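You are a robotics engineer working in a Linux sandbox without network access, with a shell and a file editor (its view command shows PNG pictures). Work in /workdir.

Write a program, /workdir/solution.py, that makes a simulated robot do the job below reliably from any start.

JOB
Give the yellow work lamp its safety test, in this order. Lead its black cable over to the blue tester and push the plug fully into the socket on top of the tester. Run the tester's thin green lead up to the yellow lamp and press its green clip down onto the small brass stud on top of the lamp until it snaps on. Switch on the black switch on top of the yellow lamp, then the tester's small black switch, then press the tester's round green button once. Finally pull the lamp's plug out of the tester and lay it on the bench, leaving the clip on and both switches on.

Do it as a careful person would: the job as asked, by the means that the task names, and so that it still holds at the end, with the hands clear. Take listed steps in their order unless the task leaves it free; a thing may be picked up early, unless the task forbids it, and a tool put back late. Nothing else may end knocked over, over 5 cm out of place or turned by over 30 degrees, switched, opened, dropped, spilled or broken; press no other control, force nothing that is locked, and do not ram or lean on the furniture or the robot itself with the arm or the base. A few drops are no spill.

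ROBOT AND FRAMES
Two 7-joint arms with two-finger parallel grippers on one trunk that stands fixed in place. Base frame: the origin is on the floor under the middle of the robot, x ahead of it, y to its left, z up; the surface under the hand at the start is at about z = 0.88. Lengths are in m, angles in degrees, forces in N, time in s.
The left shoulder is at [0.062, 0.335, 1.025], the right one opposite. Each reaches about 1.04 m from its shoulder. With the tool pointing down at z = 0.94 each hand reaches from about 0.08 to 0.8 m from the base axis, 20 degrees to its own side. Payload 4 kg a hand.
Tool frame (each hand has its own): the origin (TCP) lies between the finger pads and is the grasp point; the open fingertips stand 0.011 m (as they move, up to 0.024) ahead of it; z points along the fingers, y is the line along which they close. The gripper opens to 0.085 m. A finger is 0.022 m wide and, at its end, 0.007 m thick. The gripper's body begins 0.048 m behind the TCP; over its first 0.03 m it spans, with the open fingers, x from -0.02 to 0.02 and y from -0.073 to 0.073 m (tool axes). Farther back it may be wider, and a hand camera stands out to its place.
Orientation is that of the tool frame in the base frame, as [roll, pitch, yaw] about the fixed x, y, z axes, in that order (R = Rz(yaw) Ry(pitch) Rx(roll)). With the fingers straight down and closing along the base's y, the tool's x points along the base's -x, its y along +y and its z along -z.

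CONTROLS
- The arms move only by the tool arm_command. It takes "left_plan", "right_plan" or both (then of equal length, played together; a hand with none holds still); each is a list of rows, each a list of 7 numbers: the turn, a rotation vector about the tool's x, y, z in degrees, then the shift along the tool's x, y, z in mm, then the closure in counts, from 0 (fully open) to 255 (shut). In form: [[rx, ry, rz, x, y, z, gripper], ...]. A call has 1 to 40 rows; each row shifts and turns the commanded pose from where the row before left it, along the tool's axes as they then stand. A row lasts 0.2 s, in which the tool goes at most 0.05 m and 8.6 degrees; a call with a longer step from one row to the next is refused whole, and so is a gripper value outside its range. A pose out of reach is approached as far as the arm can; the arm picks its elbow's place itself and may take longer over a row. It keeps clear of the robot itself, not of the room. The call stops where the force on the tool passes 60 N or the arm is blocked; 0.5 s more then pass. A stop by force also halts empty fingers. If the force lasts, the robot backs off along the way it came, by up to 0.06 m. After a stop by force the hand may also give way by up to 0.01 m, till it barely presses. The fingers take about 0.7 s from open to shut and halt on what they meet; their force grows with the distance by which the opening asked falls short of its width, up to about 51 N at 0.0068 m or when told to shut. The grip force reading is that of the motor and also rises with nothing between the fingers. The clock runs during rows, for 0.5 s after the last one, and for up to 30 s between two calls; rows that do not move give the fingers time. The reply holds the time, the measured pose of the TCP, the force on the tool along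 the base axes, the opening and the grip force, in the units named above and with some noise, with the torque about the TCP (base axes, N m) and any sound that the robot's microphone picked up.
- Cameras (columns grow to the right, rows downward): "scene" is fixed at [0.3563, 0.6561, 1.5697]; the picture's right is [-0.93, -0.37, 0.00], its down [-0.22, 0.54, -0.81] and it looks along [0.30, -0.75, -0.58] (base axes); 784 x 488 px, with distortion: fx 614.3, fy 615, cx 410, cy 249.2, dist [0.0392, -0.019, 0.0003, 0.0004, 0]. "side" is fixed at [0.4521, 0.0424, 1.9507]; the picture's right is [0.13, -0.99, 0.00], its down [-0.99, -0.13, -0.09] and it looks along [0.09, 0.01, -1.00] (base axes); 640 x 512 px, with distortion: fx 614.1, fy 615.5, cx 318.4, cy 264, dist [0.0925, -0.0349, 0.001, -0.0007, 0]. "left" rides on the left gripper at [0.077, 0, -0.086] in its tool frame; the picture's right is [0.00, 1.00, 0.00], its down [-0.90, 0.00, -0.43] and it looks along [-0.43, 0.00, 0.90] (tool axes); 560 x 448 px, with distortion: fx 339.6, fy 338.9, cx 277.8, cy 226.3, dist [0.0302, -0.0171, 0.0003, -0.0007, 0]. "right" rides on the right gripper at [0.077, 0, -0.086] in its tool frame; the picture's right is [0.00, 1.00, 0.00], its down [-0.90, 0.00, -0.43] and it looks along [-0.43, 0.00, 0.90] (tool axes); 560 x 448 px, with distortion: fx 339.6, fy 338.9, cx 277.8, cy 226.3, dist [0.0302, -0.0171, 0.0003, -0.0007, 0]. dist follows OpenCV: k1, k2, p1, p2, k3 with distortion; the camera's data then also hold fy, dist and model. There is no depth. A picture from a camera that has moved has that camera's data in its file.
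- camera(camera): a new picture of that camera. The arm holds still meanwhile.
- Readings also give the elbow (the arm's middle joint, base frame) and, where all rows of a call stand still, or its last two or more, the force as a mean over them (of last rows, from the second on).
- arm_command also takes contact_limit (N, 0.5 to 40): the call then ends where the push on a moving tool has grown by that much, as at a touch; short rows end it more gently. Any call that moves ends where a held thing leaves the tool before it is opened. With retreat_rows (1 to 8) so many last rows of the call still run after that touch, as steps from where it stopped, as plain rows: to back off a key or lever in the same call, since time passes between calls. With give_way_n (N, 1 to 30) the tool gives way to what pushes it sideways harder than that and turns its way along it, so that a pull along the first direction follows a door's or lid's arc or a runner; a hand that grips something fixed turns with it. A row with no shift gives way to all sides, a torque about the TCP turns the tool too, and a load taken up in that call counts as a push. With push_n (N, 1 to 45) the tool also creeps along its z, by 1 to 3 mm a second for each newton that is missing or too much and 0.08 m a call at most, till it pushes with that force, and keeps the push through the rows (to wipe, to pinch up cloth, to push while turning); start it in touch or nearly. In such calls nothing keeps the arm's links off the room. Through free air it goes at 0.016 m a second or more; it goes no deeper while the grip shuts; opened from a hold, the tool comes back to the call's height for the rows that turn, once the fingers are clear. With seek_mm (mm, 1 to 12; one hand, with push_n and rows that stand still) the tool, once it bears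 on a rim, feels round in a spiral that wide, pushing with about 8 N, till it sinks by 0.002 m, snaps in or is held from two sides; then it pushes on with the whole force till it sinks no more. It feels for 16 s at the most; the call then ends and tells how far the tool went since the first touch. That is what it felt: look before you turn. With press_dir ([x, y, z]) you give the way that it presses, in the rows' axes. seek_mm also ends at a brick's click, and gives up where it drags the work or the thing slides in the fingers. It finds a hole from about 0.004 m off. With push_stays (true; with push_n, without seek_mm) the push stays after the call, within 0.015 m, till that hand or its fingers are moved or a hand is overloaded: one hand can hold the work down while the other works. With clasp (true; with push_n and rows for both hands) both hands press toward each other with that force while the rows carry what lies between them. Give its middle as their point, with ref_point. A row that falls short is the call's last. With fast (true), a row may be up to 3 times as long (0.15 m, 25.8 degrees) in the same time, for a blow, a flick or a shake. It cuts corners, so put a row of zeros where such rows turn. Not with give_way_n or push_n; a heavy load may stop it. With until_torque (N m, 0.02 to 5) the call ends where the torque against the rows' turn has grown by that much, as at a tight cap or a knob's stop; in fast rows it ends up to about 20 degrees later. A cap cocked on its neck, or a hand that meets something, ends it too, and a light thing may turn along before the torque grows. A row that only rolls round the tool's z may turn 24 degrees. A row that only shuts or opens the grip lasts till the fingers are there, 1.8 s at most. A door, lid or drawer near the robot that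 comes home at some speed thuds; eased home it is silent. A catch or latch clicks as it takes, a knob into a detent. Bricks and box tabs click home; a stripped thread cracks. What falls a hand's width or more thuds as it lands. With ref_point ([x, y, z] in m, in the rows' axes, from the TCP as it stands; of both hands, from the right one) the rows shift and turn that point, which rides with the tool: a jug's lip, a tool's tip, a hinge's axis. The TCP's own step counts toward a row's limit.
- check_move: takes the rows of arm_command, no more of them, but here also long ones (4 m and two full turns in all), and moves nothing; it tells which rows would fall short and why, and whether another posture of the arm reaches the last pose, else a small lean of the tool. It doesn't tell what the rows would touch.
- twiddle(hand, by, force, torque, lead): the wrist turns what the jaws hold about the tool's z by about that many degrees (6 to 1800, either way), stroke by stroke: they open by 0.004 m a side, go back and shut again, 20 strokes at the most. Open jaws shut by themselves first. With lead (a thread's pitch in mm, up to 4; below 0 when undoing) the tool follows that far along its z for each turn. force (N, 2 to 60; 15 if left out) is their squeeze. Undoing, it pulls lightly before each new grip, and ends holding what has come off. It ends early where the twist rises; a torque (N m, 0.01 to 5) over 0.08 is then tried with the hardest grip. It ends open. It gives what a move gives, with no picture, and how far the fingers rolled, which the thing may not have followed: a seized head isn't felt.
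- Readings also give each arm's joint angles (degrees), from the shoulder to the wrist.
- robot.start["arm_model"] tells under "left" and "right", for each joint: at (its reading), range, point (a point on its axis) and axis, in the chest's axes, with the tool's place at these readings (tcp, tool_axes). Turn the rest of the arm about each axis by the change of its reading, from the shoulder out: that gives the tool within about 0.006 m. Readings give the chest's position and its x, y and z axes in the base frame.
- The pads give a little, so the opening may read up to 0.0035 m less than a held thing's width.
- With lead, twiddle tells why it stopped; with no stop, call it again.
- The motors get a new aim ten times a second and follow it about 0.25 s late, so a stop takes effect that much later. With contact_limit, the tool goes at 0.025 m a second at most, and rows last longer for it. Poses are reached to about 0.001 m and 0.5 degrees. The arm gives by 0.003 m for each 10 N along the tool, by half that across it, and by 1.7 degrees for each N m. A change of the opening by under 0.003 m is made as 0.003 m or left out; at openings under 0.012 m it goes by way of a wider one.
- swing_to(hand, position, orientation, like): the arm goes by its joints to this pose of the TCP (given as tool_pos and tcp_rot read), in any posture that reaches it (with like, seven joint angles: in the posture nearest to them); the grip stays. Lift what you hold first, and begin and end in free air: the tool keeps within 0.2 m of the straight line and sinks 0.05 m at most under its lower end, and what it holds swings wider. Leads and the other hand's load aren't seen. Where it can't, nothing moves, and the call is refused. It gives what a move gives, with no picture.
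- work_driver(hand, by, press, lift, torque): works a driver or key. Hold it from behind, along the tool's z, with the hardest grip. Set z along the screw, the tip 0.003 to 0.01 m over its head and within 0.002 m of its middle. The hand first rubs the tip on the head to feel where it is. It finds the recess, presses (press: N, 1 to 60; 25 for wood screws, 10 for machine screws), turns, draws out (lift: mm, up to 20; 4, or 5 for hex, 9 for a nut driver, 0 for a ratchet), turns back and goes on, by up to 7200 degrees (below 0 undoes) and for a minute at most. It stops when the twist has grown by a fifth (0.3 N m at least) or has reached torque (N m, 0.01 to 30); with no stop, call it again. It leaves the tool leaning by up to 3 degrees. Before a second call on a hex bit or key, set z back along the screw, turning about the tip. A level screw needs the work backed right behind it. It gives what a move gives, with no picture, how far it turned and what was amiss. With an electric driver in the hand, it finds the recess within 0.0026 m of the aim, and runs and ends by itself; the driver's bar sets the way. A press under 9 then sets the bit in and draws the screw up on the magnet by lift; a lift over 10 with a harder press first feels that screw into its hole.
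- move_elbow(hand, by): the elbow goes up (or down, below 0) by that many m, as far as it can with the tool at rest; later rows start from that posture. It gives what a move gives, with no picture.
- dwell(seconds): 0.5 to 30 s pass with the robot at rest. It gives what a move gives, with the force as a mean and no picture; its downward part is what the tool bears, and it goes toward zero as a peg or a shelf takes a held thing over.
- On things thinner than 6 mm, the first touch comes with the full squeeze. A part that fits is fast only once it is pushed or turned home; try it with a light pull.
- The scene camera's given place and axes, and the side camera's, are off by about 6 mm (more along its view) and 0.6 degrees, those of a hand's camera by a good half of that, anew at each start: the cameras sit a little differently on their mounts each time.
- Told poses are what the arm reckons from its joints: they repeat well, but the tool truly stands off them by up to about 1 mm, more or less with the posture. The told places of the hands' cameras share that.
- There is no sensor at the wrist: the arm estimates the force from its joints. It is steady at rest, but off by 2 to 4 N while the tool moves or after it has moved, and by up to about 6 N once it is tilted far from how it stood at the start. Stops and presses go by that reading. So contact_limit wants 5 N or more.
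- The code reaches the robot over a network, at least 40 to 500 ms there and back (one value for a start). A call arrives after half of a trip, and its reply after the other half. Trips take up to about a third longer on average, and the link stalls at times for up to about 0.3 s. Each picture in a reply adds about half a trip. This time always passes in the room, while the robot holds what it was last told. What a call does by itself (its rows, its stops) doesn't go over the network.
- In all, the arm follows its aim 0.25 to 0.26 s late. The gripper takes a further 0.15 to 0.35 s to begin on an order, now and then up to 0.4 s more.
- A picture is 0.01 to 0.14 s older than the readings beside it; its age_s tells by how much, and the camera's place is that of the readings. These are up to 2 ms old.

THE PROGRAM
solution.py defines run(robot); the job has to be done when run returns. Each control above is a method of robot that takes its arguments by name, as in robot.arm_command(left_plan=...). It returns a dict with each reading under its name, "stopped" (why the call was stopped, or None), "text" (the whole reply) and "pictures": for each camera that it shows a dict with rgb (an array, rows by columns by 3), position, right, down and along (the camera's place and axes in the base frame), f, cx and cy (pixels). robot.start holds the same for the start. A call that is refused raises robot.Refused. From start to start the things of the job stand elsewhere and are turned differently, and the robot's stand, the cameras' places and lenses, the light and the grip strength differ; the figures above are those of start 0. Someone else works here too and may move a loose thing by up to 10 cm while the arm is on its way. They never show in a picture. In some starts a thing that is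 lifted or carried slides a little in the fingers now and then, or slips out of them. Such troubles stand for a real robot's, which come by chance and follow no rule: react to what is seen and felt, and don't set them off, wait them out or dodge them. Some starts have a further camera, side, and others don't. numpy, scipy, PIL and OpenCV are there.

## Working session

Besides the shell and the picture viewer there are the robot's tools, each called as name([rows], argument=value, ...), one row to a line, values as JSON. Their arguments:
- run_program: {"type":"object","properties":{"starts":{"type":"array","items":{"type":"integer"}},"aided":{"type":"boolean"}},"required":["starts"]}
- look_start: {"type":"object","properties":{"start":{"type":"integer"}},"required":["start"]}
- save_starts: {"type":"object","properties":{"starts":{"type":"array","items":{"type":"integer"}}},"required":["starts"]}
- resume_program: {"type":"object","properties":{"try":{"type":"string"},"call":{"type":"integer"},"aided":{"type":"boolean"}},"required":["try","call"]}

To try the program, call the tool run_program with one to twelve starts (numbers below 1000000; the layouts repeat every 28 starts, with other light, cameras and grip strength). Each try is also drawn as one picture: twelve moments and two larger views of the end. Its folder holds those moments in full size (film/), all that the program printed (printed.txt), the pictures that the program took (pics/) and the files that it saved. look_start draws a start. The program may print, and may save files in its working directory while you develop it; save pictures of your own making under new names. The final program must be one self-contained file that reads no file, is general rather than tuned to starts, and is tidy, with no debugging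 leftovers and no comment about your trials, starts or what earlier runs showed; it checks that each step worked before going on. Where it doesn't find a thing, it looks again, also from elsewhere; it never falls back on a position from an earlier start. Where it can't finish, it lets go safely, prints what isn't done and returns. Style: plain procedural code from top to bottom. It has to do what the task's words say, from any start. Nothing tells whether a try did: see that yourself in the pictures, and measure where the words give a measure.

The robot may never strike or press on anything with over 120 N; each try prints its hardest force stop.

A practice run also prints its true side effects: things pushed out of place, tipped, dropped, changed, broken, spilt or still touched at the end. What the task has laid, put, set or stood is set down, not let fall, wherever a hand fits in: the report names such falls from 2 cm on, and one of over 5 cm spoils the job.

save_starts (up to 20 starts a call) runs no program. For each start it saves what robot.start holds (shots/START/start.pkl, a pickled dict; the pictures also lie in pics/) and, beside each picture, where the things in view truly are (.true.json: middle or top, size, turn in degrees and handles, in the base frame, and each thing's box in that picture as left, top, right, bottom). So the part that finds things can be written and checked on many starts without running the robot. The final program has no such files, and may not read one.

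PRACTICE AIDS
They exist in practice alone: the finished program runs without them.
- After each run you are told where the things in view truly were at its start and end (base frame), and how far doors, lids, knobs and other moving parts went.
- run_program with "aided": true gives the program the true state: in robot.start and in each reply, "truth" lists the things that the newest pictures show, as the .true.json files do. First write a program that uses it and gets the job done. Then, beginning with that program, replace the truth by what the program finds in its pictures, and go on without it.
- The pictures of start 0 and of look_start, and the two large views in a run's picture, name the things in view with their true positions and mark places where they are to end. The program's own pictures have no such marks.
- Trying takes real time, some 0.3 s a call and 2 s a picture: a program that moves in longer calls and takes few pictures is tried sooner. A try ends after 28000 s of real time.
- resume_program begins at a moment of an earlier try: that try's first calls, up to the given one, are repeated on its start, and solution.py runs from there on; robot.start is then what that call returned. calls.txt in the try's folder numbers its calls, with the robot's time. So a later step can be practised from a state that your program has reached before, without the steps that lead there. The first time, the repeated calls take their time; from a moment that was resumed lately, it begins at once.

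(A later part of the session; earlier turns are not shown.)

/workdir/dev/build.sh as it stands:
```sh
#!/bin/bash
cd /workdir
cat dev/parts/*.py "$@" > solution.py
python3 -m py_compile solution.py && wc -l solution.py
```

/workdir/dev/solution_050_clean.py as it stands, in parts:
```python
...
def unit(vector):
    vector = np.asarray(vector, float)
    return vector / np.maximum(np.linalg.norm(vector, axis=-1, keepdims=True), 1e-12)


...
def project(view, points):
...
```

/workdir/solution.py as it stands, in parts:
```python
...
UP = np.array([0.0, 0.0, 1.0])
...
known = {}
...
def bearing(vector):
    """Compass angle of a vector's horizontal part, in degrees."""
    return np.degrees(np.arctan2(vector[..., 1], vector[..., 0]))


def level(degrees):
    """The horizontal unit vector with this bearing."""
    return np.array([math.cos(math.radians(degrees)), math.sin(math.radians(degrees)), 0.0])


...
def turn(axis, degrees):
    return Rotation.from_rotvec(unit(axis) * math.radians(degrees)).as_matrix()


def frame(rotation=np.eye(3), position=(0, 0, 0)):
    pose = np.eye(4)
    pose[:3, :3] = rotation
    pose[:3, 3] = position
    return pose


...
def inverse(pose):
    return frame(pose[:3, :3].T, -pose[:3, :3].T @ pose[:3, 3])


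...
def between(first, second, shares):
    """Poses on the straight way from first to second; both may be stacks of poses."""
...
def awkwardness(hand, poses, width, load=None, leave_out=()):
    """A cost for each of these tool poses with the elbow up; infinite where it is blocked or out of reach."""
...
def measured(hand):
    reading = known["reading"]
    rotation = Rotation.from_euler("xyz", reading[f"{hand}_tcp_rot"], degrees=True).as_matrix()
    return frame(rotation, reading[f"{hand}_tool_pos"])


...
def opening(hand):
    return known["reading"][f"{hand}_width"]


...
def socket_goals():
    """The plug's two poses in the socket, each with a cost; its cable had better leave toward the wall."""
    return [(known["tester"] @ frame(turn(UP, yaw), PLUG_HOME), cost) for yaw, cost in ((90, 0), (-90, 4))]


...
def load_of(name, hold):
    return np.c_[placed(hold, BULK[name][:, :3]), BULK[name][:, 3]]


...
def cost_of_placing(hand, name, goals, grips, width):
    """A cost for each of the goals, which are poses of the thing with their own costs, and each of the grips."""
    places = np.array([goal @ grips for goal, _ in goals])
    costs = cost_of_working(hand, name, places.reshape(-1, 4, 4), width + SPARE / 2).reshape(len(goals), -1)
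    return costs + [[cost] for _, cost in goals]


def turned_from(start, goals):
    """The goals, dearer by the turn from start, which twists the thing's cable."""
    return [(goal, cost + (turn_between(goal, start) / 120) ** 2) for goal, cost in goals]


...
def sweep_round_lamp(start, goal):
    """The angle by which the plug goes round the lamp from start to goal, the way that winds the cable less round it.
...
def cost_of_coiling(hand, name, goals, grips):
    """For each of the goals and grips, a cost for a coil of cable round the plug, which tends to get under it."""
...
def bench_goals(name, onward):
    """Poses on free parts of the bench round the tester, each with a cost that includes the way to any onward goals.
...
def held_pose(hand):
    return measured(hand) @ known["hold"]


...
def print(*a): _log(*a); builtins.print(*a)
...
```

```bash
cd /workdir && dev/build.sh; ls runs/055_start435; for r in runs/0{35,36,37,45,46,47,48,49}_*; do [ -f $r/trace.txt ] && awk -v r=$r '/lead_round_lamp .*->/{ if (prev ~ /lead_round_lamp/) n++; else m++ } {prev=$0} END{printf "L%d:%d/%d ", substr(r,index(r,"start")+5)%28, n, m}' $r/trace.txt; done | tr ' ' '\n' | sort -V | tr '\n' ' '
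cat > /tmp/l15.py <<'E'
import pickle,sys,numpy as np
sys.path.insert(0,'/workdir'); import solution as S
from solution import *
k,hand,goal=pickle.load(open('/workdir/runs/055_start435/state.pkl','rb')); known.update(k)
def sh(x): return f"{np.round(x[:3,3]*1000).astype(int).tolist()} {np.round(Rotation.from_matrix(x[:3,:3]).as_euler('xyz',degrees=True)).astype(int).tolist()}"
lamp,here=known['lamp'],held_pose(hand)
print('\n',hand,sh(measured(hand)),sh(here),sh(goal),known['winding'],known['grip width'])
start,sweep=bearing((here-lamp)[:3,3]),sweep_round_lamp(here,goal); print(start,sweep)
load=load_of('plug',known['hold'])
for rise in (0.09,0.13,0.18,0.22,0.26):
  for reach in (0.06,0.085,0.11,0.14,0.17):
    hw=np.array([frame(p[:3,:3],lamp[:3,3]+reach*level(start+sweep/2)+rise*UP) for p in between(here,goal,(0,0.25,0.5,0.75,1))])
    hw2=np.array([frame(turn(UP,a)@here[:3,:3],hw[0,:3,3]) for a in range(-180,180,30)])
    print(rise,reach,np.round(awkwardness(hand,hw@inverse(known['hold']),opening(hand),load),1),np.round(awkwardness(hand,hw2@inverse(known['hold']),opening(hand),load),1))
goals=bench_goals('plug',socket_goals())
grip=inverse(known['hold'])[None]
c1=cost_of_placing(hand,'plug',turned_from(here,goals),grip,known['grip width'])[:,0]; c2=cost_of_coiling(hand,'plug',goals,grip)[:,0]
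for i in np.argsort(c1+c2)[:25]: print(sh(goals[i][0]),np.round((inverse(known['tester'])@goals[i][0])[:2,3],2),round(goals[i][1],1),round(c1[i],1),round(c2[i],1))
E
python3 /tmp/l15.py
```

```text
2135 solution.py
calls.txt
film
film.png
pics
printed.txt
solution.py
state.pkl
trace.txt
views.pkl
L3:1/0 L3:1/0 L3:3/0 L4:1/0 L4:1/0 L5:1/0 L6:1/0 L6:1/0 L7:1/0 L8:1/0 L9:1/0 L10:1/0 L10:1/0 L11:1/0 L11:1/0 L11:1/0 L12:0/0 L12:1/0 L12:1/0 L15:1/1 L15:2/0 L15:2/0 L15:2/0 L16:1/0 L19:0/0 L19:0/1 L19:1/1 L19:1/1 L19:1/1 L19:1/1 L19:1/1 L19:1/1 L20:0/1 L20:0/1 L20:2/1 L22:1/0 L24:1/0 L26:1/0 L27:1/0 
 left [753, 174, 975] [151, 0, 51] [782, 196, 958] [0, 1, -39] [599, -243, 989] [0, 0, 90] 3.908140513627245 0.0105
60.68558211616577 -170.5708815356885
0.09 0.06 [inf inf inf inf inf] [inf inf inf inf inf inf inf inf inf inf inf inf]
0.09 0.085 [inf inf inf inf inf] [inf inf inf inf inf inf inf inf inf inf inf inf]
0.09 0.11 [inf inf inf inf inf] [inf inf inf inf inf inf inf inf inf inf inf inf]
0.09 0.14 [inf inf inf inf inf] [inf inf inf inf inf inf inf inf inf inf inf inf]
0.09 0.17 [inf inf inf inf inf] [inf inf inf inf inf inf inf inf inf inf inf inf]
0.13 0.06 [inf inf inf inf inf] [inf inf inf inf inf inf inf inf inf inf inf inf]
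0.13 0.085 [inf inf inf inf inf] [inf inf inf inf inf inf inf inf inf inf inf inf]
0.13 0.11 [inf inf inf inf inf] [inf inf inf inf inf inf inf inf inf inf inf inf]
0.13 0.14 [inf inf inf inf inf] [inf inf inf inf inf inf inf inf inf inf inf inf]
0.13 0.17 [inf inf inf inf inf] [inf inf inf inf inf inf inf inf inf inf inf inf]
0.18 0.06 [inf inf inf inf inf] [inf inf inf inf inf inf inf inf inf inf inf inf]
0.18 0.085 [inf inf inf inf inf] [inf inf inf inf inf inf inf inf inf inf inf inf]
0.18 0.11 [inf inf inf inf inf] [inf inf inf inf inf inf inf inf inf inf inf inf]
0.18 0.14 [inf inf inf inf inf] [inf inf inf inf inf inf inf inf inf inf inf inf]
0.18 0.17 [inf inf inf inf inf] [inf inf inf inf inf inf inf inf inf inf inf inf]
0.22 0.06 [0.4 0.8 inf inf inf] [inf inf inf inf inf inf 0.4 0.7 inf inf inf inf]
0.22 0.085 [inf inf inf inf inf] [inf inf inf inf inf inf inf inf inf inf inf inf]
0.22 0.11 [inf inf inf inf inf] [inf inf inf inf inf inf inf inf inf inf inf inf]
0.22 0.14 [inf inf inf inf inf] [inf inf inf inf inf inf inf inf inf inf inf inf]
0.22 0.17 [inf inf inf inf inf] [inf inf inf inf inf inf inf inf inf inf inf inf]
0.26 0.06 [inf inf inf inf inf] [inf inf inf inf inf inf inf inf inf inf inf inf]
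0.26 0.085 [inf inf inf inf inf] [inf inf inf inf inf inf inf inf inf inf inf inf]
0.26 0.11 [inf inf inf inf inf] [inf inf inf inf inf inf inf inf inf inf inf inf]
0.26 0.14 [inf inf inf inf inf] [inf inf inf inf inf inf inf inf inf inf inf inf]
0.26 0.17 [inf inf inf inf inf] [inf inf inf inf inf inf inf inf inf inf inf inf]
[439, -73, 911] [0, 0, -135] [-0.16  0.17] 7.9 8.6 0.0
[439, -13, 911] [0, 0, -135] [-0.16  0.23] 8.0 8.6 0.0
[439, -133, 911] [0, 0, -135] [-0.16  0.11] 8.0 8.6 0.0
[439, 47, 911] [0, 0, -135] [-0.16  0.29] 8.0 8.6 0.0
[439, -13, 911] [0, 0, 180] [-0.16  0.23] 7.5 9.0 0.0
[439, 47, 911] [0, 0, 180] [-0.16  0.29] 7.6 9.1 0.0
[439, -133, 911] [0, 0, -90] [-0.16  0.11] 9.2 9.4 0.1
[439, -73, 911] [0, 0, -90] [-0.16  0.17] 9.1 9.3 0.3
[439, 47, 911] [0, 0, 90] [-0.16  0.29] 7.6 9.2 0.7
[439, -13, 911] [0, 0, -90] [-0.16  0.23] 9.0 9.2 0.7
[439, -13, 911] [0, 0, 90] [-0.16  0.23] 7.5 9.4 0.7
[439, 47, 911] [0, 0, -90] [-0.16  0.29] 9.0 9.3 1.4
[439, 47, 911] [0, 0, 45] [-0.16  0.29] 8.0 9.9 2.5
[439, -13, 911] [0, 0, 45] [-0.16  0.23] 8.0 9.9 2.5
[439, -73, 911] [0, 0, 45] [-0.16  0.17] 7.9 10.0 2.5
[439, -133, 911] [0, 0, 45] [-0.16  0.11] 7.9 10.5 2.5
[439, -133, 911] [0, 0, -45] [-0.16  0.11] 10.4 11.1 2.4
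[439, -73, 911] [0, 0, -45] [-0.16  0.17] 10.5 11.6 3.2
[439, -13, 911] [0, 0, -45] [-0.16  0.23] 11.2 12.9 4.3
[439, -133, 898] [45, 90, 0] [-0.16  0.11] 41.2 inf 2.4
[439, -133, 911] [0, 0, 135] [-0.16  0.11] 7.3 inf 0.0
[439, -133, 898] [90, 90, 0] [-0.16  0.11] 10.9 inf 0.1
[439, -133, 898] [135, 90, 0] [-0.16  0.11] 12.5 inf 0.0
[439, -133, 898] [-180, 90, 0] [-0.16  0.11] 12.2 inf 0.0
[439, -133, 898] [0, 90, 0] [-0.16  0.11] 40.2 inf 7.7<sys>:0: UserWarning: Gimbal lock detected. Setting third angle to zero since it is not possible to uniquely determine all angles.
```

```bash
cd /workdir && ls runs/054_start435/pics | grep png | tr '\n' ' '; python3 - <<'E'
from PIL import Image, ImageDraw
d='runs/051_start435/pics/'
fs=['084_left','091_right','100_right','105_left','106_right','119_left','120_right','126_left']
W=Image.new('RGB',(1800,720))
for i,f in enumerate(fs):
    im=Image.open(d+f+'.png').convert('RGB').resize((450,360)); ImageDraw.Draw(im).text((3,3),f,fill=(0,255,255)); W.paste(im,(450*(i%4),360*(i//4)))
W.save('/tmp/a.png')
E
sed -n 60,100p runs/051_start435/calls.txt | tr '\n' ';'
```

```text
102_side.png 103_scene.png 104_right.png 105_left.png 60 112.3 s camera;61 117.3 s arm_command;62 119.2 s move_elbow;63 121.8 s swing_to;64 125.7 s arm_command;65 127.3 s move_elbow;66 127.5 s camera;67 130.8 s arm_command;68 131.0 s camera;69 140.8 s arm_command;70 142.9 s move_elbow;71 145.2 s swing_to;72 150.1 s arm_command;73 150.3 s camera;74 152.7 s arm_command;75 154.4 s arm_command;76 156.2 s arm_command;77 158.4 s arm_command;78 162.8 s arm_command;79 169.4 s arm_command;80 169.6 s camera;81 173.2 s arm_command;82 180.5 s arm_command;83 182.0 s move_elbow;84 182.2 s camera;85 182.6 s camera;86 183.8 s arm_command;87 184.9 s arm_command;88 186.0 s arm_command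;89 188.8 s arm_command;90 190.9 s arm_command;91 193.0 s arm_command;92 195.1 s arm_command;93 196.8 s arm_command;94 199.0 s arm_command;95 200.9 s arm_command;96 201.1 s camera;97 201.4 s camera;98 203.5 s arm_command;99 207.9 s arm_command;100 211.3 s arm_command;
```

View /tmp/a.png

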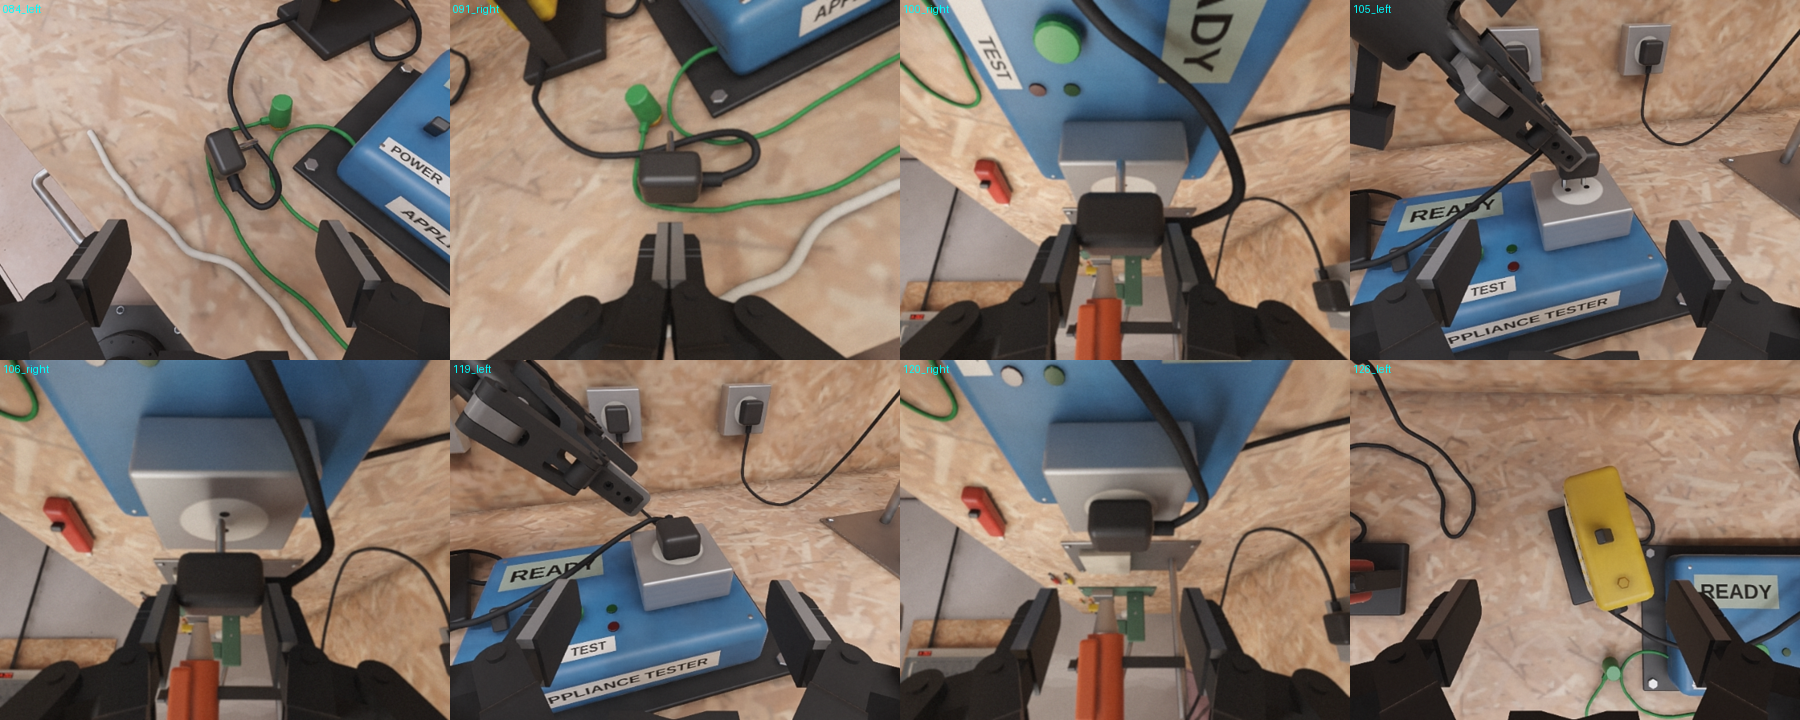

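```bash
cd /workdir && cat > /tmp/lever.py <<'E'
"""Top views of the tester, from the pictures taken between plugging in and switching."""
import glob,json,sys,os,numpy as np,cv2
from PIL import Image, ImageDraw
TX={0:.6,1:.65,2:.55,3:.55,4:.55,5:.55,6:.65,7:.55,8:.65,9:.65,10:.6,11:.65,12:.55,13:.55,14:.65,15:.6,16:.65,17:.55,18:.65,19:.55,20:.55,21:.55,22:.6,23:.6,24:.6,25:.65,26:.55,27:.6}
TY={k:-.195 for k in TX}; TY.update({k:-.245 for k in (5,10,11,14,15,20,25,26)}); TY.update({4:-.145,12:-.145})
sys.path.insert(0,'/workdir/dev'); import solution_050_clean as S
def pics(d):
    cams=[float(l.split()[1]) for l in open(d+'/calls.txt') if l[0].isdigit() and l.split()[3]=='camera']
    ps=[p for p in sorted(glob.glob(d+'/pics/*.png')) if not os.path.basename(p).startswith('000')]
    return list(zip(cams,ps))
cells=[]
for d in sorted(sys.argv[2:],key=lambda d:int(d.split('start')[1])%28):
    L=int(d.split('start')[1])%28; T=np.array([TX[L],TY[L],S.BENCH_Z]); ps=pics(d)
    vs=[json.load(open(p[:-4]+'.json')) for _,p in ps]
    # the hover over the button: three or more pictures in a row from one place
    pos=np.array([v['position'] for v in vs]); same=np.linalg.norm(np.diff(pos,axis=0),axis=1)<0.004
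    i=[k for k in range(len(same)-1) if same[k] and same[k+1]][0]
    best=None
    for k in range(max(0,i-22),i+1):
        v={**vs[k],'pose':S.frame(S.unit([vs[k]['right'],vs[k]['down'],vs[k]['along']]).T,vs[k]['position'])}
        P=T+np.array([[-.03,.16,.07],[-.06,.24,.05],[.06,.24,.05],[.05,.08,.06],[-.06,.1,.06]]); dist=np.linalg.norm(P[0]-v['position'])
        if 'scene' in ps[k][1] or 'side' in ps[k][1] or ((P-v['position'])@v['along']).min()<0.05: continue
        px=S.project(v,P); inside=((px[:,0]>0)&(px[:,0]<560)&(px[:,1]>0)&(px[:,1]<330))
        score=inside.sum()+2*inside[0]-3*dist+2*(v['position'][2]-P[0,2])/dist+0.15*k
        if k<i-14: score-=4
        if best is None or score>best[0]: best=(score,k,v)
    _,k,v=best
    xs=np.arange(110,-110,-1)*1e-3; ys=np.arange(290,-20,-1)*1e-3
    pts=np.stack([*np.meshgrid(xs,ys,indexing='ij'),np.full((len(xs),len(ys)),0.066)],-1)+T
    px=S.project(v,pts).astype(np.float32); im=cv2.remap(cv2.imread(ps[k][1]),px[...,0],px[...,1],cv2.INTER_LINEAR)[...,::-1]
    im=Image.fromarray(im.copy()); ImageDraw.Draw(im).text((2,2),f'L{L} {d[-3:]} {ps[k][0]:.0f}/{ps[i][0]:.0f}s',fill=(0,255,255)); cells.append(im)
C=6; W=Image.new('RGB',(312*C,222*-(-len(cells)//C)))
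for n,im in enumerate(cells): W.paste(im,(312*(n%C),222*(n//C)))
W.save(sys.argv[1])
E
python3 /tmp/lever.py /tmp/a.png runs/05[012]_*
```

```text
(no output)
```

View /tmp/a.png

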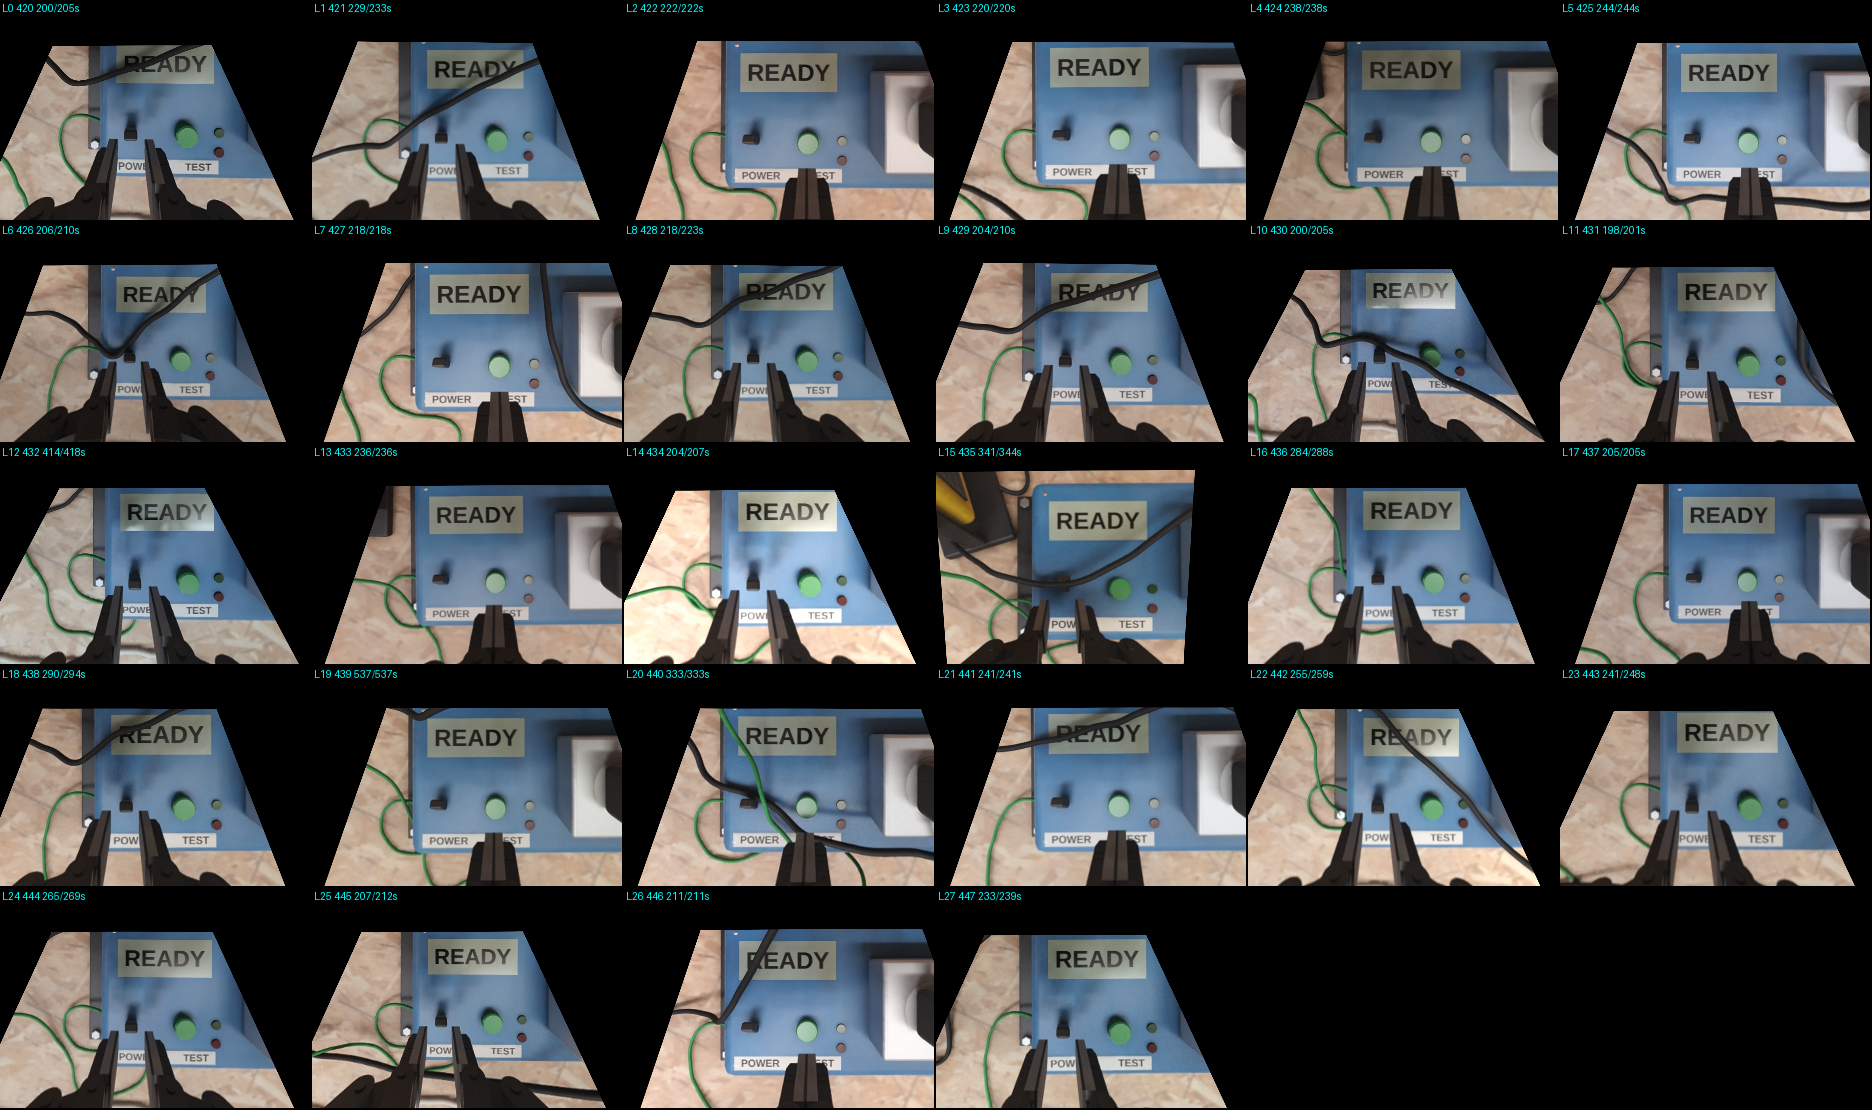

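```bash
cd /workdir && ls shots | head -50 | tr '\n' ' '; python3 - <<'E'
import json,glob,numpy as np
for L in range(28):
    fs=glob.glob(f'shots/{L}/pics/*.true.json')
    th={}
    for f in fs:
        j=json.load(open(f)); 
        for t in (j if isinstance(j,list) else j.get('things',j.get('truth',[]))): th[t['name']]=t
    g=lambda n: np.array(th[n].get('centre',th[n].get('middle'))) if n in th else np.full(3,np.nan)
    s=g('test outlet on top of the appliance tester')
    print(L,'plug',np.round((g('yellow task lamp plug')-s)[:2],2),'lamp',np.round((g('yellow task lamp')-s)[:2],2),th.get('yellow task lamp',{}).get('yaw'),'clip',np.round((g('green earth clip')-s)[:2],2))
E
grep -n "def socket_goals" -A14 dev/parts/*.py; cat dev/ed.py
```

```text
0 1 10 11 12 13 14 15 16 17 18 19 2 20 21 22 23 24 25 26 27 28 29 3 30 31 32 33 34 35 36 37 38 39 4 5 6 7 8 9 0 plug [0.27 0.26] lamp [0.01 0.44] 11.0 clip [-0.08  0.32]
1 plug [0.28 0.23] lamp [-0.1   0.59] 105.0 clip [nan nan]
2 plug [0.19 0.32] lamp [-0.    0.45] -26.0 clip [-0.08  0.32]
3 plug [0.14 0.26] lamp [0.05 0.47] 106.0 clip [-0.09  0.31]
4 plug [0.2  0.19] lamp [0.06 0.31] -173.0 clip [-0.08  0.32]
5 plug [0.24 0.19] lamp [-0.12  0.57] -139.0 clip [-0.08  0.32]
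6 plug [0.25 0.35] lamp [-0.16  0.55] -163.0 clip [nan nan]
7 plug [0.27 0.36] lamp [0.   0.47] 169.0 clip [-0.08  0.32]
8 plug [0.23 0.32] lamp [-0.11  0.48] 72.0 clip [nan nan]
9 plug [0.06 0.26] lamp [-0.15  0.54] 1.0 clip [nan nan]
10 plug [0.19 0.06] lamp [-0.04  0.45] 13.0 clip [-0.08  0.32]
11 plug [0.27 0.16] lamp [0.23 0.33] 83.0 clip [-0.08  0.32]
12 plug [0.24 0.33] lamp [0.08 0.43] 110.0 clip [-0.08  0.32]
13 plug [0.16 0.19] lamp [0.06 0.32] 88.0 clip [-0.08  0.32]
14 plug [0.14 0.19] lamp [0.05 0.4 ] 108.0 clip [-0.08  0.32]
15 plug [0.2  0.43] lamp [0.12 0.32] 167.0 clip [-0.08  0.32]
16 plug [0.1 0.3] lamp [0.22 0.27] 110.0 clip [-0.08  0.32]
17 plug [0.25 0.28] lamp [0.   0.43] -173.0 clip [-0.08  0.32]
18 plug [0.25 0.15] lamp [-0.1   0.47] 0.0 clip [nan nan]
19 plug [0.24 0.44] lamp [0.2 0.3] -162.0 clip [-0.08  0.32]
20 plug [0.19 0.38] lamp [0.21 0.25] -55.0 clip [-0.08  0.32]
21 plug [0.26 0.12] lamp [-0.14  0.53] 9.0 clip [-0.08  0.32]
22 plug [0.23 0.06] lamp [0.25 0.39] -6.0 clip [-0.08  0.32]
23 plug [0.18 0.1 ] lamp [-0.12  0.58] 109.0 clip [nan nan]
24 plug [0.28 0.14] lamp [0.06 0.43] 126.0 clip [-0.08  0.32]
25 plug [0.25 0.16] lamp [-0.12  0.5 ] 91.0 clip [-0.08  0.32]
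26 plug [0.18 0.37] lamp [-0.02  0.41] -178.0 clip [-0.08  0.32]
27 plug [0.26 0.27] lamp [-0.1   0.41] 169.0 clip [-0.08  0.32]
dev/parts/60_find.py:260:def socket_goals():
dev/parts/60_find.py-261-    """The plug's two poses in the socket, each with a cost; its cable had better leave toward the wall."""
dev/parts/60_find.py-262-    return [(known["tester"] @ frame(turn(UP, yaw), PLUG_HOME), cost) for yaw, cost in ((90, 0), (-90, 4))]
dev/parts/60_find.py-263-
dev/parts/60_find.py-264-
dev/parts/60_find.py-265-def above_home(pose):
dev/parts/60_find.py-266-    return pose[2, 3] - placed(known["tester"], PLUG_HOME)[2]
dev/parts/60_find.py-267-
dev/parts/60_find.py-268-
dev/parts/60_find.py-269-def seated(pose):
dev/parts/60_find.py-270-    """The plug's pose when it is home, the same way round as this one."""
dev/parts/60_find.py-271-    return min((goal for goal, _ in socket_goals()), key=lambda goal: turn_between(goal, pose))
dev/parts/60_find.py-272-
dev/parts/60_find.py-273-
dev/parts/60_find.py-274-def on_bench(plug):
import re,sys
def sub(f,a,b,n=1):
    p=f'/workdir/dev/parts/{f}.py' if '/' not in f else f; s=open(p).read()
    assert s.count(a)>=1,(f,a[:60]); assert n==0 or s.count(a)==n,(f,a[:60],s.count(a))
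    open(p,'w').write(s.replace(a,b))
def func(f,name,new):
    p=f'/workdir/dev/parts/{f}.py'; s=open(p).read()
    m=re.search(rf'^def {name}\(.*?(?=^\S|\Z)',s[:],re.S|re.M) 
    start=m.start(); m2=re.compile(r'^\S',re.M).search(s,s.index('\n',start)+1)
    end=m2.start() if m2 else len(s)
    tail='\n\n' if m2 else ''
    open(p,'w').write(s[:start]+(new.strip('\n')+'\n'+tail if new.strip() else '')+s[end:])
```

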